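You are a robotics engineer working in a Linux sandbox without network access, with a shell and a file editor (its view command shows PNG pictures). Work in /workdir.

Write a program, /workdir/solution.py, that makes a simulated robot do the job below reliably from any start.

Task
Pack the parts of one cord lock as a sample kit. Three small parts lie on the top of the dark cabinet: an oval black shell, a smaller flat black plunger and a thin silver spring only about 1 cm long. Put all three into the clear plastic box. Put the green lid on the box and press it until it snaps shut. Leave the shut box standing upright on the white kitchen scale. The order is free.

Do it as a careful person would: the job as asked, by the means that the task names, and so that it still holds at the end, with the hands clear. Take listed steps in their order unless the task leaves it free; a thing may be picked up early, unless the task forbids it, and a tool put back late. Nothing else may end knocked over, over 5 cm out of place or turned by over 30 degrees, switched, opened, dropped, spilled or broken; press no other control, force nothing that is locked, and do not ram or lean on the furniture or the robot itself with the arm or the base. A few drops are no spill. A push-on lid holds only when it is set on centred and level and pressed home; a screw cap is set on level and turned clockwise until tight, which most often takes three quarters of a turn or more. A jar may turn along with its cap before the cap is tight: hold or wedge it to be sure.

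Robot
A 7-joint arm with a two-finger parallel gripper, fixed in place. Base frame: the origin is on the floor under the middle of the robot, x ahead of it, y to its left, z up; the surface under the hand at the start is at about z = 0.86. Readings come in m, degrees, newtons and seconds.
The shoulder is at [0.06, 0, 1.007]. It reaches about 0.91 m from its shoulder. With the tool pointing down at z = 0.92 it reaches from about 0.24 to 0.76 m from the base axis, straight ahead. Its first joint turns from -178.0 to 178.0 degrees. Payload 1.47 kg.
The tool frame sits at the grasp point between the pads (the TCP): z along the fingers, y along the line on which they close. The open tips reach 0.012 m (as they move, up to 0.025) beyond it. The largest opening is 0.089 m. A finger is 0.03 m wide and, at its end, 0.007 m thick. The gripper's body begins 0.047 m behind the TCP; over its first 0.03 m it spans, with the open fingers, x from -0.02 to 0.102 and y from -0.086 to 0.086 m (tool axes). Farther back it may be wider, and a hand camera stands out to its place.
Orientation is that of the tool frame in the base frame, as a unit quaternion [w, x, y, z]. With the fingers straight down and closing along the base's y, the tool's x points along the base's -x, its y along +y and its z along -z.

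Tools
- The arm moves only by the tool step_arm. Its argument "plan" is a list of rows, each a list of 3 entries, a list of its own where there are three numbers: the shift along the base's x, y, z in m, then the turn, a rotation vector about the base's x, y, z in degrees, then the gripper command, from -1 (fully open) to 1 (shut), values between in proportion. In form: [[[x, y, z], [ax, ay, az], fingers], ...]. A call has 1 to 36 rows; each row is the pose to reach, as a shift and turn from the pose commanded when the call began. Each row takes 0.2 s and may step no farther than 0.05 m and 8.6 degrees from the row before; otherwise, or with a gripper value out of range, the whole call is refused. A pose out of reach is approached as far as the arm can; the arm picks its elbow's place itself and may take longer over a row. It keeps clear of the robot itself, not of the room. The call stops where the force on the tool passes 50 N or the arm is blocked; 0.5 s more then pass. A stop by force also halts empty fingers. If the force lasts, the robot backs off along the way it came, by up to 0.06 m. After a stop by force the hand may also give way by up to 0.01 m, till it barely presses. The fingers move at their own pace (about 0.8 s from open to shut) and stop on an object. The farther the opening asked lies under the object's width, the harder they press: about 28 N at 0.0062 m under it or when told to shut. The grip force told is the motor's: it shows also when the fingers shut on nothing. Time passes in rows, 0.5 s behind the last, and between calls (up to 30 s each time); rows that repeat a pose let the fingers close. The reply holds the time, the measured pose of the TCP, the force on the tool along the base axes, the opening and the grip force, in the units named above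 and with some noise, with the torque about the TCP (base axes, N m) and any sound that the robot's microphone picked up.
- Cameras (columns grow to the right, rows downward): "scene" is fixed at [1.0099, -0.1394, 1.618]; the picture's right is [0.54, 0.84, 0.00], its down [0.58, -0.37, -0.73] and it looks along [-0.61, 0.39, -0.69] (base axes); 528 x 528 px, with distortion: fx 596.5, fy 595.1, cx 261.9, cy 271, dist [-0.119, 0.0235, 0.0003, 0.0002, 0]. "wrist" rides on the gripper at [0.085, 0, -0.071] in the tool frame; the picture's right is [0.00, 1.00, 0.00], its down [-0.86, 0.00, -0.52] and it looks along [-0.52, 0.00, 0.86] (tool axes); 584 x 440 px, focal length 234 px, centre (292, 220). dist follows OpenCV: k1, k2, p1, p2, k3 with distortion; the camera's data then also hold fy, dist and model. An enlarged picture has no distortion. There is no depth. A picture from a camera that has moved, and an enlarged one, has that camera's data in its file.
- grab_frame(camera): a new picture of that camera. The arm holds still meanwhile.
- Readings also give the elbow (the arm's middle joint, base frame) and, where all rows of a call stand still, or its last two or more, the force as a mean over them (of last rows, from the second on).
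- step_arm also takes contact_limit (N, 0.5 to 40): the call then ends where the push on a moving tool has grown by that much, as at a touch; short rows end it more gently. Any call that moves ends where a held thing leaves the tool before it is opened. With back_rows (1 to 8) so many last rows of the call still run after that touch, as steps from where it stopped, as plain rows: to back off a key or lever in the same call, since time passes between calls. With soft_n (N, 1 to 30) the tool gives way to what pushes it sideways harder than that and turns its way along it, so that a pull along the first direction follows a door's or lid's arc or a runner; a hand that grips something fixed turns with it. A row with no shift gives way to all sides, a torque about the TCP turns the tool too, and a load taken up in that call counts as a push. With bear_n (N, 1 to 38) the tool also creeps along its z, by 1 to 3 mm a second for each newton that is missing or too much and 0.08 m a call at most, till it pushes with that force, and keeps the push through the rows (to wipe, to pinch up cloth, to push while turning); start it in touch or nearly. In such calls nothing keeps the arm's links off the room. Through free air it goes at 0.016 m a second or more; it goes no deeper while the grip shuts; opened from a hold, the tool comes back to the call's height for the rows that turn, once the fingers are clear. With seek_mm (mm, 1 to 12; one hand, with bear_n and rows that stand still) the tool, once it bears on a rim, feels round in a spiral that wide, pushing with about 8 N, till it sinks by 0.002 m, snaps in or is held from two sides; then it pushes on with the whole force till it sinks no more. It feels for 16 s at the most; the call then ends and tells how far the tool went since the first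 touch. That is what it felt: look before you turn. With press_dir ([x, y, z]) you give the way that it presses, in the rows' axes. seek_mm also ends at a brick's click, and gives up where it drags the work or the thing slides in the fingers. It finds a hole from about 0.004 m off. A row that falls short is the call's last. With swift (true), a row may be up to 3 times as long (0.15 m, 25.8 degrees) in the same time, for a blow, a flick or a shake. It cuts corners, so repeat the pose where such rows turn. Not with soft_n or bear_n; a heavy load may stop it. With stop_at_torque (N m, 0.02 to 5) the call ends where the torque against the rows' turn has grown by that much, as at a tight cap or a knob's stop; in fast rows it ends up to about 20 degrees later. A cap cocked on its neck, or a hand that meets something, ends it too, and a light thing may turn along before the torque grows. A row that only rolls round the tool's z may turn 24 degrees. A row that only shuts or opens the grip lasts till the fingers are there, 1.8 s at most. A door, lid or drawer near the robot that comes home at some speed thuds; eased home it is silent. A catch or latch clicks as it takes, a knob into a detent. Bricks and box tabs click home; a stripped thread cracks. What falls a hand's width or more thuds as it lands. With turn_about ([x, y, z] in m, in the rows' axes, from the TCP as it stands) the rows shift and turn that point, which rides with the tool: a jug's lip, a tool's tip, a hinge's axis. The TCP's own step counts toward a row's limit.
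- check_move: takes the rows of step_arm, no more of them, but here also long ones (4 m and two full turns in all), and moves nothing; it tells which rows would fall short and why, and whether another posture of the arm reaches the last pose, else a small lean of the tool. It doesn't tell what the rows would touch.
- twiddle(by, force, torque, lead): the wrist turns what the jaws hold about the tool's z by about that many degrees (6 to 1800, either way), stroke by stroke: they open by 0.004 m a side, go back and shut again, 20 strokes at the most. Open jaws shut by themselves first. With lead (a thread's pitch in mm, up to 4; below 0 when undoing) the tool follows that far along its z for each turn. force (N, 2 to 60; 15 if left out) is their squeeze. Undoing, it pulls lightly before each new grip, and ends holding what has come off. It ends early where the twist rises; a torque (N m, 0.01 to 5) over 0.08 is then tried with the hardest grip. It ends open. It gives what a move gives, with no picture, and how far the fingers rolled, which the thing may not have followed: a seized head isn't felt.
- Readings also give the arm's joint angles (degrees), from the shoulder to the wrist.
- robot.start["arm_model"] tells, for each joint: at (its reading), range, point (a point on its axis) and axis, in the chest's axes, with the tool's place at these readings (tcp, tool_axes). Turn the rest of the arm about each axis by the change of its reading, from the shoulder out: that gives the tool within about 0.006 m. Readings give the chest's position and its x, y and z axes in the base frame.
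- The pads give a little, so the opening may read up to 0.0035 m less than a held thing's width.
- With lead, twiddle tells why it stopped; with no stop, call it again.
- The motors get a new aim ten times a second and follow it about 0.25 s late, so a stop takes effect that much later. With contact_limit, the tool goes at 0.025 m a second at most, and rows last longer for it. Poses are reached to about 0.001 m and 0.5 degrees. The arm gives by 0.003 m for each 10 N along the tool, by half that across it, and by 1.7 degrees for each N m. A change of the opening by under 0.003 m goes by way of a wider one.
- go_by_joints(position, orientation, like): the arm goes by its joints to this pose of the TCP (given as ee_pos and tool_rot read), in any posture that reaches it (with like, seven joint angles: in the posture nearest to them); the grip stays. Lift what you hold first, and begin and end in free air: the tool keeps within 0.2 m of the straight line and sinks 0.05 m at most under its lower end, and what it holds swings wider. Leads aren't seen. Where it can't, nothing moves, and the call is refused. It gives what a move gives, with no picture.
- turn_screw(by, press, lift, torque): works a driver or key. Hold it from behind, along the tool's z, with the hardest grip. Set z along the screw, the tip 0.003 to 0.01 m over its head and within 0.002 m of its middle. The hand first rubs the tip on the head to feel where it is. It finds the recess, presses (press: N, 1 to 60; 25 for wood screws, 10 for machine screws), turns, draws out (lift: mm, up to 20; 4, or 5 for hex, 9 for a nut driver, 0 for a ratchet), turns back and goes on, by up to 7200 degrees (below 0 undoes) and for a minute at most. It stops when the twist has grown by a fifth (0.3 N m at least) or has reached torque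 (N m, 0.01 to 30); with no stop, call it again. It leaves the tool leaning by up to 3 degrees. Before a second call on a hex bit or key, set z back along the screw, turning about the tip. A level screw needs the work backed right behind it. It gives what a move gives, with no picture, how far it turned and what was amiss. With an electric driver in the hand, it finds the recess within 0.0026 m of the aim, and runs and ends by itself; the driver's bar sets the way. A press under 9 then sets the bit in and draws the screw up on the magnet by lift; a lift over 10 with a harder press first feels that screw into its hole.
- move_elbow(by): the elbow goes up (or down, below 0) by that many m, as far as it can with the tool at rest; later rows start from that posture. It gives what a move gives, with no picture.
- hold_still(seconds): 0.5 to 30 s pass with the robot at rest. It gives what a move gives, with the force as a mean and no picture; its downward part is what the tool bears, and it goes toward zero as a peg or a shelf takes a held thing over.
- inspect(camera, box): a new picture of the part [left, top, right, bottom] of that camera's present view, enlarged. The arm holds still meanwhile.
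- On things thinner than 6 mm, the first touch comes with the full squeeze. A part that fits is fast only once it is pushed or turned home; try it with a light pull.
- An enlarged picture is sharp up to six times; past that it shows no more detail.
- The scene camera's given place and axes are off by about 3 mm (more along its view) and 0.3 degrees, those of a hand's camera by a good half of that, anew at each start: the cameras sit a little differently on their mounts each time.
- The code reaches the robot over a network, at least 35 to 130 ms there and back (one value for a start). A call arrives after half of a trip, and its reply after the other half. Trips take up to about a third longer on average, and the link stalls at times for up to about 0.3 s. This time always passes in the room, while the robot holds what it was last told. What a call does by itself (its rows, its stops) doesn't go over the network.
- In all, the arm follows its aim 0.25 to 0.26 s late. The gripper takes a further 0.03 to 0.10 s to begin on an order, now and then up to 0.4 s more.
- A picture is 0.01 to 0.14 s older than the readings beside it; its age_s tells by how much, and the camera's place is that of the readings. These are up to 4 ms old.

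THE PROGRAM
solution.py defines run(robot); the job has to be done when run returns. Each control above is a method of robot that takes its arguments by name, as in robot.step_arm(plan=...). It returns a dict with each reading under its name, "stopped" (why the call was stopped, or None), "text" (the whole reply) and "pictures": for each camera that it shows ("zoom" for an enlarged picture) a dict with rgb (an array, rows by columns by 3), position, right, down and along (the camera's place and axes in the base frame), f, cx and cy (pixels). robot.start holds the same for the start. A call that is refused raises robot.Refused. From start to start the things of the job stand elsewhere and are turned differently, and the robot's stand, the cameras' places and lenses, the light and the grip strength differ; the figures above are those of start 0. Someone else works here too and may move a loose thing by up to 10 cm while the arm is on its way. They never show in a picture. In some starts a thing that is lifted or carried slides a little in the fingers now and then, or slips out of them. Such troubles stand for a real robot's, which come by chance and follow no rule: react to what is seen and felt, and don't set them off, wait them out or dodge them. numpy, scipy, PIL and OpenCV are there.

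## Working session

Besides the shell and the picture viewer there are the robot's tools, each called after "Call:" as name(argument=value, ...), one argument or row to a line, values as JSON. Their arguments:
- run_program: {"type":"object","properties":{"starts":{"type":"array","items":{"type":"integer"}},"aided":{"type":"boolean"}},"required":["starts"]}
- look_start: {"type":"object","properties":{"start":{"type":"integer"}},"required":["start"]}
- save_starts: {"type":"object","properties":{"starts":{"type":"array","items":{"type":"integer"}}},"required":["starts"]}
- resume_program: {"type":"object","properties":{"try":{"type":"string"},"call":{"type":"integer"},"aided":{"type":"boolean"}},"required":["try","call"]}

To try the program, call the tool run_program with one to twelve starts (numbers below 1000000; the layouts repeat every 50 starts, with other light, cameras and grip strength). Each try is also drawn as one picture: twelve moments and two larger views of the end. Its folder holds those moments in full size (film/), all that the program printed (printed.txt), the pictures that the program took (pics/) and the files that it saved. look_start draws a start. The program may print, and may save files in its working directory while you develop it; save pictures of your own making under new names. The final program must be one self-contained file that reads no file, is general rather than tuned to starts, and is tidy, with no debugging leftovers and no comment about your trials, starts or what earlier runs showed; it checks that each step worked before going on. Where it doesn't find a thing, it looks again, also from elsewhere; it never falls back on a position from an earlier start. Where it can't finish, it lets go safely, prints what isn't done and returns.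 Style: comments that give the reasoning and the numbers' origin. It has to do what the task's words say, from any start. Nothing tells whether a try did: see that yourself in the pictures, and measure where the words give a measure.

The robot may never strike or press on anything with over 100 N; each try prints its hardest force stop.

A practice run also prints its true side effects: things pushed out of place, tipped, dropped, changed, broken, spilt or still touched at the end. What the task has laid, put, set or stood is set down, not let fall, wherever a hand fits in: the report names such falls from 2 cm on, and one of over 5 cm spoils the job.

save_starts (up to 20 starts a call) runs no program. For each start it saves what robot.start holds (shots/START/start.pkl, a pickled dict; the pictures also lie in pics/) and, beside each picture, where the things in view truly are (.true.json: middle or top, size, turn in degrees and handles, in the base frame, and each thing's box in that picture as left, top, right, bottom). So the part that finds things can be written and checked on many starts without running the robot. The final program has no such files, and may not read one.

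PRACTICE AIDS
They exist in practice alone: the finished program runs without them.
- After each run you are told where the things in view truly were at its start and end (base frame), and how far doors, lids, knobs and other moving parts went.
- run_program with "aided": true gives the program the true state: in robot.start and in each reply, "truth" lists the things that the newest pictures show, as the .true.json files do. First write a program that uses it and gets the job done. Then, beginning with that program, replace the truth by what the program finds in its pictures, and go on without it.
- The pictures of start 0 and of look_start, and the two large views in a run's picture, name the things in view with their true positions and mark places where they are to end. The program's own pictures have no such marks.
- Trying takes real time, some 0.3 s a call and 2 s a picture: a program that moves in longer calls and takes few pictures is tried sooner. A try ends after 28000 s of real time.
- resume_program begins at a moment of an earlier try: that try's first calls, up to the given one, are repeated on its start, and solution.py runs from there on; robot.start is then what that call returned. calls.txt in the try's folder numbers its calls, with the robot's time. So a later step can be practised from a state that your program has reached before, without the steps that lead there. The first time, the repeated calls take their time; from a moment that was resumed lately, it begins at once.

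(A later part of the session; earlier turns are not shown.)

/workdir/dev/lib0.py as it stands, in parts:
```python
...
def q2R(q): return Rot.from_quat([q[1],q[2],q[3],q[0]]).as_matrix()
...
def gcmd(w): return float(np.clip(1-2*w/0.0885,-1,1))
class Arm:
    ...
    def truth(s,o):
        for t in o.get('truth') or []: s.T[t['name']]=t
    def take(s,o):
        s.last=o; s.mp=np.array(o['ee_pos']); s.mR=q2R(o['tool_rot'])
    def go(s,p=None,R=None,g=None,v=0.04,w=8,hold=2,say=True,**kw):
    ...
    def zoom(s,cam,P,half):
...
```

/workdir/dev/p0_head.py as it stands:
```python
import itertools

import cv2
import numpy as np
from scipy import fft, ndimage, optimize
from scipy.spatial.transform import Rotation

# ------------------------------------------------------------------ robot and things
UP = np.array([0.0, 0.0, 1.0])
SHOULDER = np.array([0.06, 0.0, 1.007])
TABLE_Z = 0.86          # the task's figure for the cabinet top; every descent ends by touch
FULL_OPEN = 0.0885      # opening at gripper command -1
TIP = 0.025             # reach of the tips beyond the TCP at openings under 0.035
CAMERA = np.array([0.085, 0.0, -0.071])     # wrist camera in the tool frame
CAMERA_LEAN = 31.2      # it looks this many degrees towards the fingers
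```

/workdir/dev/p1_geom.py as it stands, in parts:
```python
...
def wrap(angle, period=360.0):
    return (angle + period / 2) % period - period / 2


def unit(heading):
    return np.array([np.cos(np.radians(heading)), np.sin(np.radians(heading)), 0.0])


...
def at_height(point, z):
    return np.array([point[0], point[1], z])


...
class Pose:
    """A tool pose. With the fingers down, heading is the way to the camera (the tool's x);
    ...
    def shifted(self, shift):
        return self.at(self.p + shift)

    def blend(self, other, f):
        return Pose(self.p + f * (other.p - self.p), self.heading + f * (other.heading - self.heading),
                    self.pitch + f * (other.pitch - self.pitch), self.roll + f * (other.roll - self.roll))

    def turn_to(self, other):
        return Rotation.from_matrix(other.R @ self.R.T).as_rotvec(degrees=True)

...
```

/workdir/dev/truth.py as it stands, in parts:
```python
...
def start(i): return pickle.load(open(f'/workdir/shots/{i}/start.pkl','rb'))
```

```bash
cd /workdir; cat $(ls -d runs/* | tail -1)/log.txt | cut -c1-220
```

```text
[  3   6.6] cabinet (0.5674,0.2599,0.8600) h315.0 915.7x520.0
[  3   6.6]   match scale 0.99 (0.4649,0.5124,0.8780) h45.0 220.0x170.0
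[  3   6.6]   match lid 0.79 (0.4699,0.0999,0.8840) h39.0 170.0x98.0
[  3   6.6]   match lid 0.57 (0.4699,0.1024,0.9445) h51.0 170.0x98.0
[  3   6.6]   match box 0.97 (0.6399,0.2274,0.9200) h144.0 162.0x90.0
[  3   6.6]   match box 0.97 (0.6299,0.2299,0.9380) h141.0 162.0x90.0
[  3   6.6] MOVE_BOX 
[  5  10.9]   match scale 0.99 (0.4624,0.5099,0.8780) h45.0 220.0x170.0
[  5  10.9]   refine scale 0.92 (0.4613,0.5111,0.8860) h44.7 220.0x170.0  err along -1.8 across 3.4 yaw -0.3 tilt 0 z [0.86, 0.878]
[  7  14.2]   match box 0.99 (0.6399,0.2249,0.9200) h141.0 162.0x90.0
[  7  14.2]   match box 0.93 (0.6399,0.2274,0.9380) h141.0 162.0x90.0
[  7  14.2]   refine box 1.00 (0.6385,0.2273,0.9214) h142.2 162.0x90.0  err along 1.1 across -0.7 yaw 0.2 tilt 0 z [0.86, 0.921]
[ 10  23.6]   grip 0.0000 -> 0.0073
[ 14  35.9]   STOP stopped in row 20: the force on the tool changed by as much as was asked; the commanded pose now lies on the row's line, as far along as the tool got
[ 14  35.9]   feel 0.7 xy err 2.5 at (0.4263,0.4795,0.9427) h134.5 p0.1 r5.8 w 0.0073
[ 15  37.4]   grip 0.0300 -> 0.0301
[ 18  43.0]   match box 0.68 (0.4539,0.5142,0.9200) h132.0 162.0x90.0
[ 18  43.0]   match box 0.69 (0.4539,0.5142,0.9380) h135.0 162.0x90.0
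[ 18  43.0]   refine box 0.98 (0.4542,0.5114,0.9395) h134.5 162.0x90.0  err along 2.3 across 0.3 yaw -0.5 tilt 0 z [0.878, 0.939]
[ 18  43.0]   parts [plunger (0.4136,0.4406,0.8840) h48.3 16.2x11.2 err along 54.8 across 62.7 yaw 36.3 til] [plunger (0.4027,0.4561,0.8840) h-135.8 15.0x10.4 err along -53.1 across -85.1 yaw 32.2 t] [plunger (0.3942,0.4
[ 18  43.0] contents set()
[ 20  46.3]   parts [spring (0.3536,0.1617,0.8630) h-179.1 13.5x3.7 err along 1.4 across -0.8 yaw -2.1 tilt] [shell (0.3186,0.2025,0.8630) h154.5 22.0x15.1 err along 1.5 across 0.2 yaw 2.5 tilt 0]
[ 22  49.6]   parts [spring (0.3530,0.1613,0.8630) h-179.6 13.0x3.1 err along 2.0 across -0.3 yaw -2.6 tilt] [shell (0.3178,0.2025,0.8630) h152.7 22.6x15.3 err along 2.2 across 0.6 yaw 0.7 tilt 0]
[ 22  49.6] PACK shell
[ 22  49.6]   part_grip (0.3178,0.2025,0.8850) h-27.3 p0.0 r0.0 open 0.031 skew 0 [0.    0.    0.025]
[ 24  57.6]   STOP stopped in row 20: the force on the tool changed by as much as was asked; the commanded pose now lies on the row's line, as far along as the tool got
[ 24  57.6]   feel 0.0 xy err 1.0 at (0.3173,0.2034,0.8850) h-27.8 p0.2 r-0.2 w 0.0312
[ 26  60.3]   grip 0.0000 -> 0.0146
[ 29  72.2]   STOP stopped in row 25: the force on the tool changed by as much as was asked; the commanded pose now lies on the row's line, as far along as the tool got
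[ 29  72.2]   feel 1.3 xy err 0.5 at (0.4402,0.5265,0.9091) h44.5 p7.9 r0.0 w 0.0146
[ 30  73.5]   grip 0.0226 -> 0.0225
[ 33  78.6]   match box 0.70 (0.4542,0.5115,0.9200) h135.0 162.0x90.0
[ 33  78.6]   match box 0.69 (0.4542,0.5140,0.9380) h135.0 162.0x90.0
[ 33  78.6]   refine box 0.98 (0.4542,0.5108,0.9396) h134.6 162.0x90.0  err along 1.8 across 0.7 yaw -0.4 tilt 0 z [0.878, 0.939]
[ 33  78.6]   parts [plunger (0.4132,0.4401,0.8840) h45.7 16.1x11.2 err along 51.2 across 65.0 yaw 33.7 til] [plunger (0.4023,0.4553,0.8840) h50.8 15.1x9.6 err along 61.7 across 78.3 yaw 38.8 til] [plunger (0.3942,0.4643
[ 33  78.6] contents {'shell'}
[ 35  82.0]   parts [spring (0.3537,0.1615,0.8630) h-178.8 13.5x4.0 err along 1.3 across -0.6 yaw -1.8 tilt]
[ 37  85.2]   parts [spring (0.3923,0.0153,0.8630) h52.5 13.1x3.2 err along -93.0 across -118.2 yaw -40.5] [spring (0.3551,0.1627,0.8630) h-176.2 14.1x4.6 err along -0.2 across -1.7 yaw 0.8 tilt]
[ 39  89.4]   parts
[ 41  92.7]   parts [plunger (0.4230,0.3598,0.8630) h99.0 17.0x12.9 err along 1.9 across 0.7 yaw -3.0 tilt ]
[ 43  96.0]   parts [plunger (0.4222,0.3593,0.8630) h100.9 17.2x12.8 err along 1.6 across 1.5 yaw -1.1 tilt ]
[ 43  96.0] PACK plunger
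[ 43  96.0]   part_grip (0.4237,0.3514,0.8850) h-79.1 p0.0 r0.0 open 0.022 skew 0 [-0.008  0.     0.025]
[ 46 105.7]   STOP stopped in row 17: the force on the tool changed by as much as was asked; the commanded pose now lies on the row's line, as far along as the tool got
[ 46 105.7]   feel 0.1 xy err 0.7 at (0.4230,0.3514,0.8851) h-79.2 p0.1 r0.1 w 0.0225
[ 48 108.4]   grip 0.0000 -> 0.0116
[ 52 120.5]   STOP stopped in row 24: the force on the tool changed by as much as was asked; the commanded pose now lies on the row's line, as far along as the tool got
[ 52 120.5]   feel 1.3 xy err 0.6 at (0.4696,0.4967,0.9091) h44.6 p7.6 r-0.2 w 0.0116
[ 53 121.8]   grip 0.0196 -> 0.0199
[ 56 127.0]   match box 0.70 (0.4542,0.5133,0.9200) h135.0 162.0x90.0
[ 56 127.0]   match box 0.71 (0.4542,0.5133,0.9380) h135.0 162.0x90.0
[ 56 127.0]   refine box 1.00 (0.4547,0.5106,0.9396) h134.6 162.0x90.0  err along 1.4 across 0.5 yaw -0.4 tilt 0 z [0.878, 0.939]
[ 56 127.0]   parts [plunger (0.4133,0.4403,0.8840) h-135.3 16.1x11.1 err along 76.7 across -0.2 yaw -0.3 til] [plunger (0.4024,0.4556,0.8840) h51.3 15.2x9.7 err along -71.0 across 27.2 yaw 6.3 til] [plunger (0.3942,0.46
[ 56 127.0] contents {'shell', 'plunger'}
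[ 58 130.9]   parts [spring (0.3534,0.1619,0.8630) h-178.6 12.5x3.5 err along 1.6 across -0.9 yaw -1.6 tilt]
[ 58 130.9] PACK spring
[ 58 130.9]   part_grip (0.3534,0.1619,0.8850) h1.4 p0.0 r0.0 open 0.020 skew 0 [0.    0.    0.025]
[ 60 138.0]   STOP stopped in row 19: the force on the tool changed by as much as was asked; the commanded pose now lies on the row's line, as far along as the tool got
[ 60 138.0]   feel 0.3 xy err 1.5 at (0.3519,0.1618,0.8853) h1.4 p-0.3 r-0.1 w 0.0199
[ 62 140.7]   grip 0.0000 -> 0.0
[ 63 141.8]   STOP stopped in row 3: the held thing left the tool; the commanded pose is now the measured one
[ 63 141.8] MISHAP the arm stopped: stopped in row 3: the held thing left the tool; the commanded pose is now the measured one
[ 63 141.8] LET_GO 
[ 64 143.1]   grip 0.0080 -> 0.0081
[ 67 149.1]   match box 0.72 (0.4547,0.5131,0.9200) h135.0 162.0x90.0
[ 67 149.1]   match box 0.70 (0.4547,0.5131,0.9380) h135.0 162.0x90.0
[ 67 149.1]   refine box 1.00 (0.4544,0.5104,0.9395) h134.6 162.0x90.0  err along 1.4 across 0.8 yaw -0.4 tilt 0 z [0.878, 0.939]
[ 67 149.1]   parts [plunger (0.4131,0.4401,0.8840) h-135.4 16.1x11.1 err along 76.9 across -0.2 yaw -0.4 til] [plunger (0.4020,0.4552,0.8840) h51.1 15.3x10.1 err along -71.7 across 27.0 yaw 6.1 til] [plunger (0.3940,0.4
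[ 67 149.1] contents {'shell', 'plunger'}
[ 68 153.1]   travel off (0.2904,0.1282,0.9759) h29.1 p12.0 r0.0 (0.2915,0.1224,0.9791) h29.2 p11.8 r0.1
[ 69 153.1]   parts [spring (0.3531,0.1626,0.8630) h-179.0 13.0x3.6 err along 1.8 across -0.6 yaw 0.0 tilt ]
[ 69 153.1] PACK spring
[ 69 153.1]   part_grip (0.3531,0.1626,0.8850) h1.0 p0.0 r0.0 open 0.020 skew 0 [0.    0.    0.025]
[ 70 156.3]   travel off (0.3531,0.1626,0.9300) h1.0 p0.0 r0.0 (0.3509,0.1670,0.9269) h1.0 p0.2 r0.2
[ 71 160.2]   STOP stopped in row 17: the force on the tool changed by as much as was asked; the commanded pose now lies on the row's line, as far along as the tool got
[ 71 160.2]   feel 0.2 xy err 1.2 at (0.3543,0.1625,0.8852) h1.1 p-0.2 r-0.1 w 0.0199
[ 73 163.1]   grip 0.0000 -> 0.0001
[ 74 164.2]   STOP stopped in row 3: the held thing left the tool; the commanded pose is now the measured one
[ 74 164.2] MISHAP the arm stopped: stopped in row 3: the held thing left the tool; the commanded pose is now the measured one
[ 74 164.2] LET_GO 
[ 75 165.5]   grip 0.0081 -> 0.008
[ 77 171.4]   travel off (0.4126,0.4563,1.1509) h52.3 p12.0 r0.0 (0.4127,0.4571,1.1465) h52.3 p11.8 r0.2
[ 78 171.4]   match box 0.72 (0.4544,0.5129,0.9200) h135.0 162.0x90.0
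[ 78 171.4]   match box 0.71 (0.4544,0.5129,0.9380) h135.0 162.0x90.0
[ 78 171.4]   refine box 1.00 (0.4545,0.5103,0.9397) h134.6 162.0x90.0  err along 1.3 across 0.8 yaw -0.4 tilt 0 z [0.878, 0.939]
[ 78 171.4]   parts [plunger (0.4133,0.4400,0.8840) h46.1 16.1x11.2 err along -76.8 across 1.9 yaw 1.1 tilt] [plunger (0.4020,0.4550,0.8840) h51.0 15.1x10.1 err along -71.8 across 26.7 yaw 6.0 til] [plunger (0.3941,0.464
[ 78 171.4] contents {'spring', 'shell', 'plunger'}
[ 78 171.4] PUT_LID 
[ 80 175.2]   match box 0.63 (0.4545,0.5128,0.9200) h135.0 162.0x90.0
[ 80 175.2]   match box 0.63 (0.4570,0.5078,0.9380) h132.0 162.0x90.0
[ 80 175.2]   refine box 0.92 (0.4549,0.5084,0.9396) h134.6 162.0x90.0  err along -0.4 across 1.9 yaw -0.4 tilt 0 z [0.878, 0.939]
[ 82 180.0]   match lid 0.94 (0.4799,0.0874,0.8840) h45.0 170.0x98.0
[ 82 180.0]   match lid 0.39 (0.4599,0.0724,0.9445) h51.0 170.0x98.0
[ 82 180.0]   refine lid 1.00 (0.4789,0.0871,0.8834) h44.8 170.0x98.0  err along 0.7 across 0.9 yaw -0.2 tilt 0 z [0.87, 0.887]
[ 84 187.1]   STOP stopped in row 16: the force on the tool changed by as much as was asked; the commanded pose now lies on the row's line, as far along as the tool got
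[ 84 187.1]   feel -0.3 xy err 1.0 at (0.4491,0.1160,0.9077) h44.9 p0.1 r-0.1 w 0.0302
[ 86 189.8]   grip 0.0000 -> 0.0121
[ 91 200.3] SEAT_LID 
[ 92 200.3]   refine lid 0.87 (0.4545,0.5073,0.9709) h134.0 170.0x98.0  err along -0.8 across 1.5 yaw 0.0 tilt 0 z [0.956, 0.973]
[ 96 206.0]   STOP stopped in row 8: the force on the tool changed by as much as was asked; the commanded pose now lies on the row's line, as far along as the tool got
[ 96 206.0]   feel 19.5 xy err 1.1 at (0.4264,0.4791,0.9880) h134.8 p-0.2 r-0.2 w 0.0121
[101 213.0]   STOP stopped in row 8: the force on the tool changed by as much as was asked; the commanded pose now lies on the row's line, as far along as the tool got
[101 213.0]   feel 18.0 xy err 0.7 at (0.4239,0.4807,0.9865) h134.8 p-0.3 r0.2 w 0.0121
[106 221.4]   STOP stopped in row 16: the force on the tool changed by as much as was asked; the commanded pose now lies on the row's line, as far along as the tool got
[106 221.4]   feel 8.7 xy err 0.7 at (0.4266,0.4781,0.9772) h134.8 p0.3 r0.1 w 0.0121
[111 228.0]   STOP stopped in row 7: the force on the tool changed by as much as was asked; the commanded pose now lies on the row's line, as far along as the tool got
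[111 228.0]   feel 9.3 xy err 0.4 at (0.4278,0.4794,0.9778) h134.6 p0.1 r-0.0 w 0.0121
[116 234.3]   STOP stopped in row 6: the force on the tool changed by as much as was asked; the commanded pose now lies on the row's line, as far along as the tool got
[116 234.3]   feel 9.0 xy err 0.4 at (0.4262,0.4781,0.9775) h135.1 p0.0 r-0.0 w 0.0121
[121 240.7]   STOP stopped in row 6: the force on the tool changed by as much as was asked; the commanded pose now lies on the row's line, as far along as the tool got
[121 240.7]   feel 9.4 xy err 1.0 at (0.4277,0.4812,0.9779) h135.1 p0.1 r0.3 w 0.0121
[126 247.8]   STOP stopped in row 9: the force on the tool changed by as much as was asked; the commanded pose now lies on the row's line, as far along as the tool got
[126 247.8]   feel 8.5 xy err 1.1 at (0.4254,0.4781,0.9770) h134.6 p-0.1 r0.1 w 0.0121
[131 254.6]   STOP stopped in row 7: the force on the tool changed by as much as was asked; the commanded pose now lies on the row's line, as far along as the tool got
[131 254.6]   feel 9.1 xy err 1.7 at (0.4282,0.4800,0.9776) h134.6 p0.0 r0.1 w 0.0121
[136 261.3]   STOP stopped in row 7: the force on the tool changed by as much as was asked; the commanded pose now lies on the row's line, as far along as the tool got
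[136 261.3]   feel 8.9 xy err 0.3 at (0.4242,0.4765,0.9774) h134.6 p0.1 r-0.0 w 0.0121
[137 262.5] MISHAP the lid did not go down over the box
[137 262.5] LET_GO 
[138 263.5]   STOP stopped in row 2: the force on the tool changed by as much as was asked; the commanded pose now lies on the row's line, as far along as the tool got
[138 263.5]   feel 68.9 xy err 0.7 at (0.4242,0.4754,0.9769) h134.6 p-0.0 r-0.1 w 0.0121
[139 264.9]   grip 0.0201 -> 0.0199
[142 269.4]   match box 0.62 (0.5225,0.5635,0.9200) h138.0 162.0x90.0
[142 269.4]   match box 0.58 (0.3800,0.5960,0.9380) h45.0 162.0x90.0
[142 269.4]   refine box 0.55 (0.5146,0.5631,0.9443) h134.5 162.0x90.0  err along -1.7 across -81.8 yaw -0.5 tilt 0 z [0.878, 0.939]
[144 271.6]   match box 0.81 (0.5009,0.5568,0.9200) h132.0 162.0x90.0
[144 271.6]   match box 0.76 (0.5009,0.5568,0.9380) h135.0 162.0x90.0
[144 271.6]   refine box 0.76 (0.5014,0.5590,0.9256) h133.8 162.0x90.0  err along 5.4 across -69.5 yaw -1.2 tilt 0 z [0.878, 0.939]
[144 271.6]   parts [shell (0.5339,0.5694,0.8660) h135.9 23.2x6.9 err along -35.7 across -92.3 yaw -0.1 t] [spring (0.5173,0.5868,0.8660) h132.2 11.9x5.5 err along 205.0 across -404.9 yaw 38.2 ] [plunger (0.5967,0.5961,0
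[144 271.6] contents {'spring', 'shell'}
[146 275.3]   parts [spring (0.3534,0.1642,0.8630) h-176.9 13.1x4.0 err along 1.5 across -1.3 yaw -0.9 tilt] [spring (0.1538,0.2924,0.8630) h130.9 10.1x3.0 err along 229.6 across 67.3 yaw 36.9 ti]
[147 278.6]   travel off (0.4148,0.0570,1.1929) h9.1 p12.0 r0.0 (0.4154,0.0608,1.1951) h8.6 p12.0 r-0.0
[148 278.6]   parts [spring (0.3550,0.1653,0.8630) h-175.9 13.1x4.2 err along -0.2 across -2.3 yaw 0.1 tilt]
[150 282.9]   parts [spring (0.0646,0.3511,0.8630) h-156.6 17.1x4.6 err along 192.0 across -287.9 yaw 19.4 ]
[151 286.4]   travel off (0.3886,0.3312,1.1929) h45.2 p12.0 r0.0 (0.3892,0.3288,1.1973) h45.4 p11.7 r0.0
[152 286.4]   parts
[154 291.1]   parts [spring (0.5560,-0.1090,0.8630) h128.7 13.9x4.0 err along -337.9 across 13.4 yaw 34.7 t] [spring (0.5092,-0.0902,0.8630) h63.3 13.9x4.8 err along -156.9 across -251.5 yaw -30.]
[156 296.9]   parts [spring (0.4006,0.5107,0.8630) h119.2 13.9x2.9 err along 281.1 across -209.6 yaw 25.2 ]
[158 301.6]   parts
[160 305.2]   parts
[162 310.3]   parts [spring (0.9244,-0.0341,0.8630) h-138.5 11.9x2.0 err along -295.6 across 525.1 yaw 37.5 ]
[164 316.4]   parts
[166 320.9]   parts
[168 323.7]   parts
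[170 328.6]   parts [spring (0.3531,0.1637,0.8630) h-177.6 13.5x3.7 err along 1.8 across -0.8 yaw -1.6 tilt]
[172 331.2]   parts [spring (0.3542,0.1649,0.8630) h-176.1 13.1x3.8 err along 0.7 across -1.9 yaw -0.1 tilt]
[174 334.6]   parts [spring (0.0870,0.3269,0.8630) h-162.9 16.2x4.7 err along 208.1 across -235.4 yaw 13.1 ]
[176 337.5]   parts
[178 340.9]   parts [spring (0.4467,-0.0307,0.8630) h62.8 11.7x4.8 err along -130.4 across -170.1 yaw -31.]
[180 343.5]   parts
[181 347.3]   travel off (0.1973,0.4199,1.0929) h71.9 p12.0 r0.0 (0.1969,0.4164,1.0958) h72.0 p12.1 r-0.0
[182 347.3]   parts
[184 350.1]   parts [spring (0.4488,0.4469,0.8630) h137.3 19.6x2.3 err along 123.4 across -272.4 yaw 43.3 ]
[185 352.7]   travel off (0.5079,0.3160,1.0929) h35.2 p12.0 r0.0 (0.5044,0.3164,1.0909) h35.4 p11.7 r-0.1
[186 352.7]   parts
[188 356.9]   parts
[190 359.5]   parts
[192 364.5]   parts
[194 369.0]   parts
[195 372.4]   travel off (0.4989,0.4884,1.0929) h48.1 p12.0 r0.0 (0.5007,0.4868,1.0888) h47.5 p12.1 r-0.3
[196 372.4]   parts
[198 377.9]   parts
[200 382.4]   parts
[202 386.1]   parts
[204 391.4]   parts
[206 396.3]   parts
[207 399.5]   travel off (0.7972,-0.0062,1.0803) h-0.5 p24.3 r0.0 (0.7963,-0.0008,1.0798) h-0.2 p24.2 r-0.1
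[208 399.5]   parts
[209 402.1]   travel off (0.7965,0.1423,1.0803) h10.9 p24.3 r0.0 (0.7932,0.1393,1.0814) h10.6 p24.4 r-0.1
[210 402.1]   parts
[210 402.1] PUT_LID 
[212 407.7]   travel off (0.4964,0.4498,1.0800) h133.8 p14.5 r0.0 (0.5001,0.4485,1.0781) h133.9 p14.4 r0.1
[213 407.7]   match box 0.68 (0.5238,0.5616,0.9200) h135.0 162.0x90.0
[213 407.7]   match box 0.65 (0.5263,0.5541,0.9380) h135.0 162.0x90.0
[213 407.7]   refine box 0.69 (0.5206,0.5581,0.9401) h135.1 162.0x90.0  err along -10.4 across -82.5 yaw 0.1 tilt 0 z [0.878, 0.939]
[215 411.5]   match lid 0.85 (0.4591,0.5006,0.8840) h135.0 170.0x98.0
[215 411.5]   match lid 0.93 (0.4541,0.5056,0.9445) h135.0 170.0x98.0
[215 411.5]   refine lid 1.00 (0.4540,0.5068,0.9455) h134.2 170.0x98.0  err along 0.5 across 0.9 yaw 0.2 tilt 4 z [0.927, 0.957]
[215 411.5] MISHAP the lid is out of reach
[215 411.5] LET_GO 
[216 413.0]   grip 0.0279 -> 0.028
[217 413.9] MOVE_BOX 
[219 415.5]   match scale 0.79 (0.4612,0.5086,0.8780) h45.0 220.0x170.0
[219 415.5]   refine scale 0.67 (0.4614,0.5109,0.8855) h44.7 220.0x170.0  err along -1.9 across 3.2 yaw -0.3 tilt 0 z [0.86, 0.878]
[221 417.4]   match box 0.82 (0.5037,0.5561,0.9200) h132.0 162.0x90.0
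[221 417.4]   match box 0.76 (0.5062,0.5536,0.9380) h135.0 162.0x90.0
[221 417.4]   refine box 0.86 (0.5033,0.5566,0.9207) h134.4 162.0x90.0  err along 1.7 across -69.2 yaw -0.6 tilt 0 z [0.878, 0.939]
[223 423.2]   STOP stopped in row 4: the force on the tool changed by as much as was asked; the commanded pose now lies on the row's line, as far along as the tool got
[223 423.2] MISHAP the fingers met something above the box
[223 423.2] LET_GO 
[224 424.6]   HEARD snap
[224 424.6]   grip 0.0431 -> 0.0432
[225 425.5] END real 349
```

```bash
cd /workdir; cat > dev/e7.py <<'E'
def run(robot):
    p0=np.array(robot.start['ee_pos']); R0=q2R(robot.start['tool_rot']); cmd=np.zeros(3)
    def step(d,n=1,hold=0,label='',**k):
        nonlocal cmd
        d=np.array(d)/1000; rows=[[(d*(i+1)/n).tolist(),[0,0,0],1] for i in range(n)]; rows+=rows[-1:]*hold
        o=robot.step_arm(plan=rows,**k); cmd=cmd+d
        print(label,'cmd',cmd*1000,'err',((np.array(o['ee_pos'])-p0-cmd)*1000).round(1),Rot.from_matrix(q2R(o['tool_rot'])@R0.T).as_rotvec(degrees=True).round(2),o['time'])
    for i in range(3): step([0,0,0],hold=3,label='hold')
    step([0,0,30],3,2,'up')
    for i in range(3): step([0,0,0],hold=3,label='hold')
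    for i in range(3): step([1,0,0],1,2,'x+')
    for i in range(3): step([-1,0,0],1,2,'x-')
    for i in range(3): step([0,1,0],1,2,'y+')
    for i in range(5): step([0,0,-5],5,0,'down',contact_limit=5)
    for i in range(2): step([0,0,0],hold=6,label='hold')
    for i in range(2): step([0,0,3],1,2,'up')
    for i in range(2): step([0,0,-3],3,2,'down')
E
cat dev/lib0.py dev/e7.py > solution.py
```

```text
(no output)
```

Call:
resume_program(
  try="015_start0",
  call=92,
  aided=true,
)

```text
start 0: the program ran to its end; ended at 238 s after 27 calls; force stops 0; side effects: box/cap is still touched; picture: runs/016_start0/film.png
truly, at the start (base frame, m): cord lock shell middle [0.32, 0.202, 0.863], turned 152.0 degrees; spare lidded box middle [0.639, 0.226, 0.89], turned 142.0 degrees; cord lock plunger middle [0.424, 0.358, 0.862], turned 102.0 degrees; kitchen scale pan top [0.478, 0.523, 0.878], turned -45.0 degrees; lid middle [0.479, 0.086, 0.878], turned 45.0 degrees
truly, at the end (base frame, m): spare lidded box middle [0.456, 0.51, 0.908], turned -45.0 degrees; cord lock plunger middle [0.468, 0.494, 0.884], turned -135.0 degrees; kitchen scale pan top [0.478, 0.523, 0.878], turned -45.0 degrees; lid middle [0.455, 0.512, 0.969], turned 134.0 degrees; kitchen scale middle [0.465, 0.51, 0.869], turned -45.0 degrees; kitchen scale tare button middle [0.443, 0.411, 0.879], slid to -0.0 (shut 0.0, open 0.002)
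truly, parts that move: kitchen scale tare button slides from 0 (shut) to 2 (open) mm: -0 at the start, -0 to -0 on the way, -0 at the end; left cabinet drawer slides from 0 (shut) to 320 (open) mm: 0 at the start, 0 to 0 on the way, 0 at the end; middle cabinet drawer slides from 0 (shut) to 320 (open) mm: 0 at the start, 0 to 0 on the way, 0 at the end; right cabinet drawer slides from 0 (shut) to 320 (open) mm: 0 at the start, 0 to 0 on the way, 0 at the end
hold cmd [0. 0. 0.] err [0. 0. 0.] [ 0.06 -0.15 -0.  ] 201.7
hold cmd [0. 0. 0.] err [0. 0. 0.] [ 0.06 -0.15 -0.  ] 203.1
hold cmd [0. 0. 0.] err [0. 0. 0.] [ 0.06 -0.15 -0.  ] 204.4
up cmd [ 0.  0. 30.] err [-0.7  0.   0.4] [ 0.06 -0.15 -0.  ] 206.0
hold cmd [ 0.  0. 30.] err [-0.7 -0.1  0.4] [ 0.06 -0.15 -0.  ] 207.3
hold cmd [ 0.  0. 30.] err [-0.7 -0.1  0.4] [ 0.06 -0.15 -0.  ] 208.7
hold cmd [ 0.  0. 30.] err [-0.7 -0.1  0.4] [ 0.06 -0.15 -0.  ] 210.1
x+ cmd [ 1.  0. 30.] err [ 0.   0.1 -0.3] [ 0.06 -0.15 -0.  ] 211.2
x+ cmd [ 2.  0. 30.] err [-1.   0.1 -0.3] [ 0.06 -0.15 -0.  ] 212.4
x+ cmd [ 3.  0. 30.] err [-0.4  0.3 -0.4] [ 0.06 -0.15 -0.  ] 213.5
x- cmd [ 2.  0. 30.] err [ 0.6  0.3 -0.4] [ 0.06 -0.15 -0.  ] 214.7
x- cmd [ 1.  0. 30.] err [ 0.7  0.8 -0.7] [ 0.06 -0.15 -0.  ] 215.9
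x- cmd [ 0.  0. 30.] err [ 0.4  0.4 -0.6] [ 0.06 -0.15 -0.  ] 217.0
y+ cmd [ 0.  1. 30.] err [ 0.3 -0.6 -0.7] [ 0.06 -0.15 -0.  ] 218.2
y+ cmd [ 0.  2. 30.] err [0.  0.  0.1] [0. 0. 0.] 219.3
y+ cmd [ 0.  3. 30.] err [-0.1  0.4 -0.3] [ 0.06 -0.15 -0.  ] 220.5
down cmd [ 0.  3. 25.] err [-0.3  0.2 -0.8] [0. 0. 0.] 222.1
down cmd [ 0.  3. 20.] err [-0.5  0.4 -0. ] [ 0.06 -0.15 -0.  ] 223.6
down cmd [ 0.  3. 15.] err [-0.4 -0.4  0.3] [0. 0. 0.] 225.2
down cmd [ 0.  3. 10.] err [ 1.6  0.7 -0.1] [0. 0. 0.] 226.8
down cmd [0. 3. 5.] err [ 0.4  0.6 -0.3] [0. 0. 0.] 228.3
hold cmd [0. 3. 5.] err [ 0.4  0.7 -0.1] [ 0.06 -0.15 -0.  ] 230.3
hold cmd [0. 3. 5.] err [ 0.4  0.7 -0.1] [ 0.06 -0.15 -0.  ] 232.3
up cmd [0. 3. 8.] err [ 0.2  0.5 -0.1] [ 0.06 -0.15 -0.  ] 233.4
up cmd [ 0.  3. 11.] err [-0.5 -0.2 -0.5] [0. 0. 0.] 234.7
down cmd [0. 3. 8.] err [ 0.4 -0.6 -0.4] [0. 0. 0.] 236.3
down cmd [0. 3. 5.] err [-0.6  0.1 -0.3] [0. 0. 0.] 237.9
```

```bash
cd /workdir; cat > dev/e8.py <<'E'
def run(robot):
    a=Arm(robot); a.g=1; a.zoom('scene',[0.46,0.5,0.95],0.12)
    H=134.8; a.go(a.p,Pose(a.p,H).R,say=False)
    u=unit(H); v=unit(H-90)      # v: from fingers to the lid's far side
    off=np.array([0,0.0425,0.027])
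    for eu,ev,ey in [(0,0,0),(1.5,1.5,0),(-1.5,-1.5,0),(1.5,-1.5,1),(-1.5,1.5,-1),(2.5,2.5,0),(-2.5,-2.5,0),(0,0,2)]:
        B=a.T['spare lidded box']; c0=np.array(B['centre']); c=at_height(c0,0.9685-0.027)+(eu*u+ev*v)/1000
        def P(du,dv,h,pitch=0,roll=0):
            p=Pose(c+(du*u+dv*v+h*UP)/1000,H+wrap(B['yaw']-H,180)+ey,pitch,roll); return p.shifted(-p.R@off)
        q=P(2.5,0,28,-3); a.go(q.p,q.R,say=False,v=0.01)
        way=[P(2.5,0,18,-3),P(-1.5,0,18,-3),P(-1.5,0,18,-3),P(-1.5,0,13.5),P(-1,2.5,13.5,0,-4.5),P(-1,2.5,7.5,0,-4.5),P(-1,-1.5,7.5,0,-4.5),P(-1,-1.5,7.5,0,-4.5),P(-1,-1.5,4),P(-1,-1,3)]
        rows=[]; s=q
        for w in way:
            n=int(max(np.linalg.norm(w.p-s.p)/0.002,np.linalg.norm(s.turn_to(w))/1.5))+1
            rows+=[s.blend(w,(k+1)/n) for k in range(n)]; s=w
        print(len(rows),end=' ')
        o=robot.step_arm(plan=[[(r.p-q.p).tolist(),q.turn_to(r).tolist(),1] for r in rows],contact_limit=4); a.take(o); a.truth(o)
        if o['stopped']:
            k=int(o['stopped'].split('row ')[1].split(':')[0]); a.p=a.mp.copy(); a.R=rows[k-1].R; print('STOP',k,end=' ')
        else:
            a.p=s.p; a.R=s.R; o=a.go(P(-1,-1,-4).p,v=0.001,contact_limit=1.5,hold=0,say=False)
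        L=a.T['lid']; B2=a.T['spare lidded box']; d=np.array(B2['centre'])-c0
        print((eu,ev,ey),'z',a.mp[2],'lid',L['centre'][2],L['tilt'],'box moved',round(d@u*1000,1),round(d@v*1000,1),B2['tilt'],B2['yaw'],o.get('heard'),o['grip_width'])
        a.go(at_height(a.p,0.997),Pose(a.p,H).R,say=False,v=0.004)
E
cat dev/lib0.py dev/p0_head.py dev/p1_geom.py dev/e8.py > solution.py
```

```text
(no output)
```

Call:
resume_program(
  try="015_start0",
  call=92,
  aided=true,
)

```text
start 0: the program ran to its end; ended at 280 s after 30 calls; force stops 0; side effects: none; picture: runs/017_start0/film.png
truly, at the start (base frame, m): cord lock shell middle [0.32, 0.202, 0.863], turned 152.0 degrees; spare lidded box middle [0.639, 0.226, 0.89], turned 142.0 degrees; cord lock plunger middle [0.424, 0.358, 0.862], turned 102.0 degrees; kitchen scale pan top [0.478, 0.523, 0.878], turned -45.0 degrees; lid middle [0.479, 0.086, 0.878], turned 45.0 degrees
truly, at the end (base frame, m): spare lidded box middle [0.458, 0.503, 0.908], turned -46.0 degrees; cord lock plunger middle [0.471, 0.487, 0.884], turned -136.0 degrees; lid middle [0.446, 0.491, 0.943], turned 132.0 degrees; kitchen scale tare button middle [0.443, 0.411, 0.879], slid to -0.0 (shut 0.0, open 0.002); kitchen scale middle [0.465, 0.51, 0.869], turned -45.0 degrees
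truly, parts that move: kitchen scale tare button slides from 0 (shut) to 2 (open) mm: -0 at the start, -0 to -0 on the way, -0 at the end
28 STOP 27 (0, 0, 0) z 0.9775 lid 0.946 1 box moved -0.7 -0.7 0 -44.0 None 0.0121
28 (1.5, 1.5, 0) z 0.9695 lid 0.939 0 box moved 0.0 1.4 0 -45.0 None 0.0121
28 (-1.5, -1.5, 0) z 0.9697 lid 0.939 0 box moved -3.5 -2.1 0 -45.0 None 0.0121
28 STOP 27 (1.5, -1.5, 1) z 0.9781 lid 0.946 2 box moved 0.7 -3.5 0 -45.0 None 0.0121
28 STOP 21 (-1.5, 1.5, -1) z 0.9792 lid 0.945 5 box moved -2.1 0.7 0 -46.0 None 0.0121
28 STOP 26 (2.5, 2.5, 0) z 0.978 lid 0.945 3 box moved 0.7 0.7 0 -46.0 None 0.0121
29 STOP 27 (-2.5, -2.5, 0) z 0.9758 lid 0.943 11 box moved -3.5 0.7 0 -46.0 None 0.0
28 (0, 0, 2) z 0.9669 lid 0.943 13 box moved 0.0 0.0 0 -46.0 None 0.0
```

```bash
cd /workdir; cat > dev/e9.py <<'E'
DV=1.5; DU=0
def run(robot):
    a=Arm(robot); a.g=1; a.zoom('scene',[0.46,0.5,0.95],0.12)
    H=134.8; u=unit(H); v=unit(H-90)
    def rel(s,o=None):
        L=a.T['lid'];B=a.T['spare lidded box']; d=np.array(L['centre'])-B['centre']
        print(f"{s}: du={d@u*1000:.1f} dv={d@v*1000:.1f} z={L['centre'][2]} tilt={L['tilt']} yaw={L['yaw']} box={B['centre']} {B['tilt']} tcpz {a.mp[2]}",o and (o.get('heard'),o['wrist_force']))
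    a.go(a.p+Z*0.003,say=False)
    d=np.array(a.T['spare lidded box']['centre'])-a.T['lid']['centre']; d[2]=0
    a.go(a.p+d+(DU*u+DV*v)/1000,say=False); rel('hover')
    a.go(a.p-Z*0.014,v=0.001,contact_limit=1.5,hold=0,say=False); rel('touch')
    a.go(g=gcmd(0.024),hold=3,say=False); a.go(a.p+Z*0.015,v=0.005,say=False); rel('released')
    c=a.T['lid']['centre']; a.go([c[0],c[1],a.p[2]],g=1,hold=4,say=False)
    for f in (2,4,8):
        o=a.go(at_height(a.p,0.955),v=0.001,contact_limit=f,hold=0,say=False); rel(f'press {f}',o)
    a.go(a.p+Z*0.03,v=0.005,say=False); rel('end')
E
cat dev/lib0.py dev/p0_head.py dev/p1_geom.py dev/e9.py > solution.py
```

```text
(no output)
```

Call:
resume_program(
  try="015_start0",
  call=106,
  aided=true,
)

```text
start 0: the program ran to its end; ended at 242 s after 12 calls; force stops 0; side effects: none; picture: runs/018_start0/film.png
truly, at the start (base frame, m): cord lock shell middle [0.32, 0.202, 0.863], turned 152.0 degrees; spare lidded box middle [0.639, 0.226, 0.89], turned 142.0 degrees; cord lock plunger middle [0.424, 0.358, 0.862], turned 102.0 degrees; kitchen scale pan top [0.478, 0.523, 0.878], turned -45.0 degrees; lid middle [0.479, 0.086, 0.878], turned 45.0 degrees
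truly, at the end (base frame, m): spare lidded box middle [0.456, 0.509, 0.908], turned -45.0 degrees; lid middle [0.46, 0.513, 0.944], turned 135.0 degrees; kitchen scale middle [0.465, 0.51, 0.869], turned -45.0 degrees; kitchen scale tare button middle [0.443, 0.411, 0.879], slid to -0.0 (shut 0.0, open 0.002)
truly, parts that move: kitchen scale tare button slides from 0 (shut) to 2 (open) mm: -0 at the start, -0 to -0 on the way, -0 at the end
hover: du=0.0 dv=1.4 z=0.95 tilt=1 yaw=135.0 box=[0.457, 0.509, 0.908] 0 tcpz 0.9808 None
touch: du=0.0 dv=2.8 z=0.948 tilt=0 yaw=135.0 box=[0.456, 0.509, 0.908] 0 tcpz 0.978 None
released: du=0.0 dv=5.7 z=0.944 tilt=10 yaw=135.0 box=[0.456, 0.509, 0.908] 0 tcpz 0.994 None
press 2: du=0.0 dv=5.7 z=0.944 tilt=10 yaw=135.0 box=[0.456, 0.509, 0.908] 0 tcpz 0.9731 (None, [-1.1, 0.4, 1.0])
press 4: du=0.0 dv=5.7 z=0.943 tilt=10 yaw=135.0 box=[0.456, 0.509, 0.908] 0 tcpz 0.973 (None, [0.0, -0.6, 1.8])
press 8: du=0.0 dv=5.7 z=0.943 tilt=10 yaw=135.0 box=[0.456, 0.509, 0.908] 0 tcpz 0.9729 (None, [-0.4, 0.1, 2.5])
end: du=0.0 dv=5.7 z=0.944 tilt=10 yaw=135.0 box=[0.456, 0.509, 0.908] 0 tcpz 1.0016 None
```

```bash
cd /workdir; sed -i 's/^DV=1.5/DV=-2.5/' solution.py
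```

```text
(no output)
```

Call:
resume_program(
  try="015_start0",
  call=106,
  aided=true,
)

```text
start 0: the program ran to its end; ended at 242 s after 12 calls; force stops 0; side effects: none; picture: runs/019_start0/film.png
truly, at the start (base frame, m): cord lock shell middle [0.32, 0.202, 0.863], turned 152.0 degrees; spare lidded box middle [0.639, 0.226, 0.89], turned 142.0 degrees; cord lock plunger middle [0.424, 0.358, 0.862], turned 102.0 degrees; kitchen scale pan top [0.478, 0.523, 0.878], turned -45.0 degrees; lid middle [0.479, 0.086, 0.878], turned 45.0 degrees
truly, at the end (base frame, m): spare lidded box middle [0.457, 0.509, 0.908], turned -45.0 degrees; lid middle [0.454, 0.507, 0.944], turned 135.0 degrees; kitchen scale middle [0.465, 0.51, 0.869], turned -45.0 degrees; kitchen scale tare button middle [0.443, 0.411, 0.879], slid to -0.0 (shut 0.0, open 0.002)
truly, parts that move: kitchen scale tare button slides from 0 (shut) to 2 (open) mm: -0 at the start, -0 to -0 on the way, -0 at the end
hover: du=-0.0 dv=-2.8 z=0.95 tilt=1 yaw=135.0 box=[0.457, 0.509, 0.908] 0 tcpz 0.9809 None
touch: du=0.7 dv=-2.1 z=0.948 tilt=1 yaw=135.0 box=[0.457, 0.509, 0.908] 0 tcpz 0.9782 None
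released: du=-0.0 dv=-2.8 z=0.944 tilt=9 yaw=135.0 box=[0.457, 0.509, 0.908] 0 tcpz 0.9945 None
press 2: du=0.7 dv=-3.5 z=0.944 tilt=9 yaw=135.0 box=[0.457, 0.509, 0.908] 0 tcpz 0.9735 (None, [-1.1, 0.3, 1.1])
press 4: du=-0.0 dv=-4.2 z=0.944 tilt=9 yaw=135.0 box=[0.457, 0.509, 0.908] 0 tcpz 0.9735 (None, [-0.2, -0.2, 1.4])
press 8: du=0.7 dv=-3.5 z=0.944 tilt=9 yaw=135.0 box=[0.457, 0.509, 0.908] 0 tcpz 0.9734 (None, [-1.4, -0.5, 2.5])
end: du=0.7 dv=-3.5 z=0.944 tilt=9 yaw=135.0 box=[0.457, 0.509, 0.908] 0 tcpz 1.002 None
```

```bash
cd /workdir; cat > dev/e10.py <<'E'
MODE='seek'
def run(robot):
    a=Arm(robot); a.g=1; a.zoom('scene',[0.46,0.5,0.95],0.12)
    H=134.8; u=unit(H); v=unit(H-90)
    def rel():
        L=a.T['lid'];B=a.T['spare lidded box']; d=np.array(L['centre'])-B['centre']
        return f"du={d@u*1000:.1f} dv={d@v*1000:.1f} z={L['centre'][2]} tilt={L['tilt']} yaw={L['yaw']} box={B['centre']} {B['tilt']} {B['yaw']}"
    a.go(a.p+Z*0.003,say=False)
    for du,dv in [(0,1.5),(0,-2),(1,1),(-1,-1),(0,0),(0,2.5)]:
        d=np.array(a.T['spare lidded box']['centre'])-a.T['lid']['centre']; d[2]=0
        a.go(a.p+d+(du*u+dv*v)/1000,Pose(a.p,H+wrap(a.T['spare lidded box']['yaw']-H,180)).R,say=False)
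        a.go(at_height(a.p,0.966),v=0.001,contact_limit=1.5,hold=0,say=False); print((du,dv),'touch',rel())
        if a.mp[2]>0.973:
            if MODE=='seek': o=robot.step_arm(plan=[[[0,0,0],[0,0,0],1]]*3,bear_n=3,seek_mm=4)
            else:
                t=np.sqrt(np.arange(1,37)/36); rows=[[(0.003*s*(np.cos(s*20)*u+np.sin(s*20)*v)).tolist(),[0,0,0],1] for s in t]
                o=robot.step_arm(plan=rows,bear_n=2)
            a.take(o); a.truth(o); a.p=a.mp.copy(); a.R=a.mR.copy()
            print('    ->',rel(),o['time'],o['ee_pos'][2],o['wrist_force'],o['grip_width'],o.get('heard'),(o['stopped'] or '')[:250])
            if o.get('heard'): break
        a.go(at_height(a.p,0.981),v=0.003,say=False)
E
cat dev/lib0.py dev/p0_head.py dev/p1_geom.py dev/e10.py > solution.py
```

```text
(no output)
```

Call:
resume_program(
  try="015_start0",
  call=106,
  aided=true,
)

```text
start 0: the program ran to its end; ended at 317 s after 26 calls; force stops 0; side effects: none; picture: runs/020_start0/film.png
truly, at the start (base frame, m): cord lock shell middle [0.32, 0.202, 0.863], turned 152.0 degrees; spare lidded box middle [0.639, 0.226, 0.89], turned 142.0 degrees; cord lock plunger middle [0.424, 0.358, 0.862], turned 102.0 degrees; kitchen scale pan top [0.478, 0.523, 0.878], turned -45.0 degrees; lid middle [0.479, 0.086, 0.878], turned 45.0 degrees
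truly, at the end (base frame, m): spare lidded box middle [0.455, 0.501, 0.908], turned -47.0 degrees; lid middle [0.448, 0.493, 0.943], turned 133.0 degrees; kitchen scale tare button middle [0.443, 0.411, 0.879], slid to -0.0 (shut 0.0, open 0.002); kitchen scale middle [0.465, 0.51, 0.869], turned -45.0 degrees
truly, parts that move: kitchen scale tare button slides from 0 (shut) to 2 (open) mm: -0 at the start, -0 to -0 on the way, -0 at the end
(0, 1.5) touch du=0.7 dv=2.1 z=0.948 tilt=1 yaw=135.0 box=[0.456, 0.509, 0.908] 0 -45.0
    -> du=-0.7 dv=9.2 z=0.947 tilt=0 yaw=134.0 box=[0.452, 0.504, 0.908] 0 -48.0 242.3 0.9776 [0.7, 0.8, 3.0] 0.0121 None 
(0, -2) touch du=-0.7 dv=-0.7 z=0.947 tilt=0 yaw=135.0 box=[0.452, 0.503, 0.908] 0 -47.0
    -> du=-0.7 dv=-0.7 z=0.943 tilt=5 yaw=134.0 box=[0.452, 0.503, 0.908] 0 -46.0 252.1 0.9698 [-1.1, -0.2, 1.5] 0.0121 None stopped in row 3: it sank and bears again, or is held from two sides; the commanded pose is now the measured one
(1, 1) touch du=-0.7 dv=-0.7 z=0.946 tilt=4 yaw=134.0 box=[0.452, 0.504, 0.908] 0 -46.0
    -> du=0.7 dv=-0.7 z=0.941 tilt=4 yaw=134.0 box=[0.453, 0.504, 0.91] 3 -46.0 274.8 0.969 [1.1, -0.1, 2.4] 0.0121 None 
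(-1, -1) touch du=-0.7 dv=-0.7 z=0.944 tilt=4 yaw=134.0 box=[0.453, 0.504, 0.908] 0 -46.0
(0, 0) touch du=0.0 dv=0.0 z=0.951 tilt=4 yaw=134.0 box=[0.453, 0.504, 0.908] 0 -46.0
    -> du=-0.0 dv=-1.4 z=0.943 tilt=6 yaw=134.0 box=[0.452, 0.502, 0.908] 0 -47.0 299.1 0.969 [-0.2, -1.0, 1.0] 0.0121 None stopped in row 3: it sank and bears again, or is held from two sides; the commanded pose is now the measured one
(0, 2.5) touch du=-1.4 dv=2.8 z=0.951 tilt=5 yaw=133.0 box=[0.452, 0.501, 0.908] 0 -47.0
    -> du=-0.7 dv=-10.6 z=0.943 tilt=11 yaw=133.0 box=[0.455, 0.501, 0.908] 0 -47.0 314.9 0.9692 [-0.7, -0.5, 0.2] 0.0 None stopped in row 3: the held thing left the tool; the commanded pose is now the measured one
```

```bash
cd /workdir; sed -i "s/^MODE='seek'/MODE='spiral'/" solution.py
```

```text
(no output)
```

Call:
resume_program(
  try="015_start0",
  call=106,
  aided=true,
)

```text
start 0: the program ran to its end; ended at 296 s after 27 calls; force stops 0; side effects: box/cap is still touched; picture: runs/021_start0/film.png
truly, at the start (base frame, m): cord lock shell middle [0.32, 0.202, 0.863], turned 152.0 degrees; spare lidded box middle [0.639, 0.226, 0.89], turned 142.0 degrees; cord lock plunger middle [0.424, 0.358, 0.862], turned 102.0 degrees; kitchen scale pan top [0.478, 0.523, 0.878], turned -45.0 degrees; lid middle [0.479, 0.086, 0.878], turned 45.0 degrees
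truly, at the end (base frame, m): spare lidded box middle [0.463, 0.526, 0.908], turned -44.0 degrees; lid middle [0.466, 0.527, 0.952], turned 136.0 degrees; kitchen scale middle [0.465, 0.51, 0.869], turned -45.0 degrees; kitchen scale tare button middle [0.443, 0.411, 0.879], slid to -0.0 (shut 0.0, open 0.002)
truly, parts that move: kitchen scale tare button slides from 0 (shut) to 2 (open) mm: -0 at the start, -0 to -0 on the way, -0 at the end
(0, 1.5) touch du=0.7 dv=2.1 z=0.948 tilt=1 yaw=135.0 box=[0.456, 0.509, 0.908] 0 -45.0
    -> du=0.7 dv=4.9 z=0.947 tilt=0 yaw=135.0 box=[0.455, 0.511, 0.908] 0 -44.0 232.9 0.9777 [-0.2, 0.9, 2.2] 0.0121 None 
(0, -2) touch du=-0.0 dv=-1.4 z=0.947 tilt=1 yaw=136.0 box=[0.455, 0.511, 0.908] 0 -44.0
    -> du=0.0 dv=0.0 z=0.94 tilt=1 yaw=136.0 box=[0.455, 0.513, 0.908] 0 -44.0 245.1 0.9695 [-0.9, -0.6, 2.9] 0.0121 None 
(1, 1) touch du=0.7 dv=0.7 z=0.949 tilt=2 yaw=136.0 box=[0.456, 0.515, 0.908] 0 -44.0
    -> du=0.0 dv=0.0 z=0.94 tilt=2 yaw=136.0 box=[0.456, 0.519, 0.909] 1 -44.0 257.5 0.9691 [-0.5, 0.3, 2.3] 0.0121 None 
(-1, -1) touch du=-0.0 dv=-1.4 z=0.947 tilt=2 yaw=136.0 box=[0.457, 0.518, 0.908] 0 -44.0
    -> du=-0.0 dv=-2.8 z=0.946 tilt=3 yaw=136.0 box=[0.459, 0.521, 0.908] 0 -44.0 270.2 0.9746 [-0.2, -0.8, 2.4] 0.0121 None 
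(0, 0) touch du=-0.7 dv=0.7 z=0.949 tilt=2 yaw=136.0 box=[0.459, 0.521, 0.908] 0 -44.0
    -> du=0.0 dv=0.0 z=0.941 tilt=2 yaw=136.0 box=[0.462, 0.523, 0.909] 1 -44.0 282.2 0.9693 [-1.2, -1.1, 2.1] 0.0121 None 
(0, 2.5) touch du=0.0 dv=2.8 z=0.949 tilt=3 yaw=136.0 box=[0.462, 0.523, 0.908] 0 -44.0
    -> du=-0.7 dv=3.5 z=0.949 tilt=3 yaw=136.0 box=[0.463, 0.526, 0.908] 0 -44.0 294.4 0.9777 [0.1, 0.2, 0.3] 0.0121 None
```

```bash
cd /workdir; cat > dev/e11.py <<'E'
def run(robot):
    a=Arm(robot); a.g=1; a.zoom('scene',[0.46,0.5,0.95],0.12)
    H=134.8; a.go(a.p+Z*0.004,Pose(a.p,H).R,say=False)
    u=unit(H); v=unit(H-90)
    L=a.T['lid']; off=a.mR.T@(np.array(L['centre'])-a.mp); print(off)
    piv=np.array([off[0],0.0428+0.046,0.0385])       # far skirt's bottom inner edge in the tool frame
    for eu,ev,ey in [(0,0,0),(0,1.2,0),(0,-1.2,0),(0,1.2,1),(0,-1.2,-1),(0.8,0,0),(-0.8,0,0),(0,0,0),(0,0,0.7),(0,0,-0.7)]:
        B=a.T['spare lidded box']; c0=np.array(B['centre']); HH=H+wrap(B['yaw']-H,180)+ey
        c=at_height(c0,0.939)+(eu*u+ev*v)/1000+0.046*unit(HH-90)
        def P(dv,h,roll=0):
            p=Pose(c+(dv*v+h*UP)/1000,HH,0,roll); return p.shifted(-p.R@piv)
        q=P(3,3.5,-5); a.go(q.p,q.R,say=False,v=0.003,w=2)
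        way=[P(3,-3,-5),P(-2.5,-3,-5),P(-2.5,-3,-5),P(-2.5,-3,0),P(-2,-5,0)]
        rows=[]; s=q
        for w in way:
            n=int(max(np.linalg.norm(w.p-s.p)/0.0015,np.linalg.norm(s.turn_to(w))/1.0))+1
            rows+=[s.blend(w,(k+1)/n) for k in range(n)]; s=w
        print(len(rows),end=' ')
        o=robot.step_arm(plan=[[(r.p-q.p).tolist(),q.turn_to(r).tolist(),1] for r in rows],contact_limit=2); a.take(o); a.truth(o)
        if o['stopped']:
            k=int(o['stopped'].split('row ')[1].split(':')[0]); a.p=a.mp.copy(); a.R=a.mR.copy(); print('STOP',k,end=' ')
        else:
            a.p=s.p; a.R=s.R; o=a.go(P(-2,-12).p,v=0.001,contact_limit=1.5,hold=0,say=False)
        L=a.T['lid']; B2=a.T['spare lidded box']; d=np.array(B2['centre'])-c0; e=np.array(L['centre'])-B2['centre']
        print((eu,ev,ey),'z',a.mp[2],'lid',L['centre'][2],L['tilt'],round(e@u*1000,1),round(e@v*1000,1),'box moved',round(d@u*1000,1),round(d@v*1000,1),B2['tilt'],B2['yaw'],o.get('heard'),o['grip_width'])
        a.go(at_height(a.p,0.983),say=False,v=0.004)
E
cat dev/lib0.py dev/p0_head.py dev/p1_geom.py dev/e11.py > solution.py
```

```text
(no output)
```

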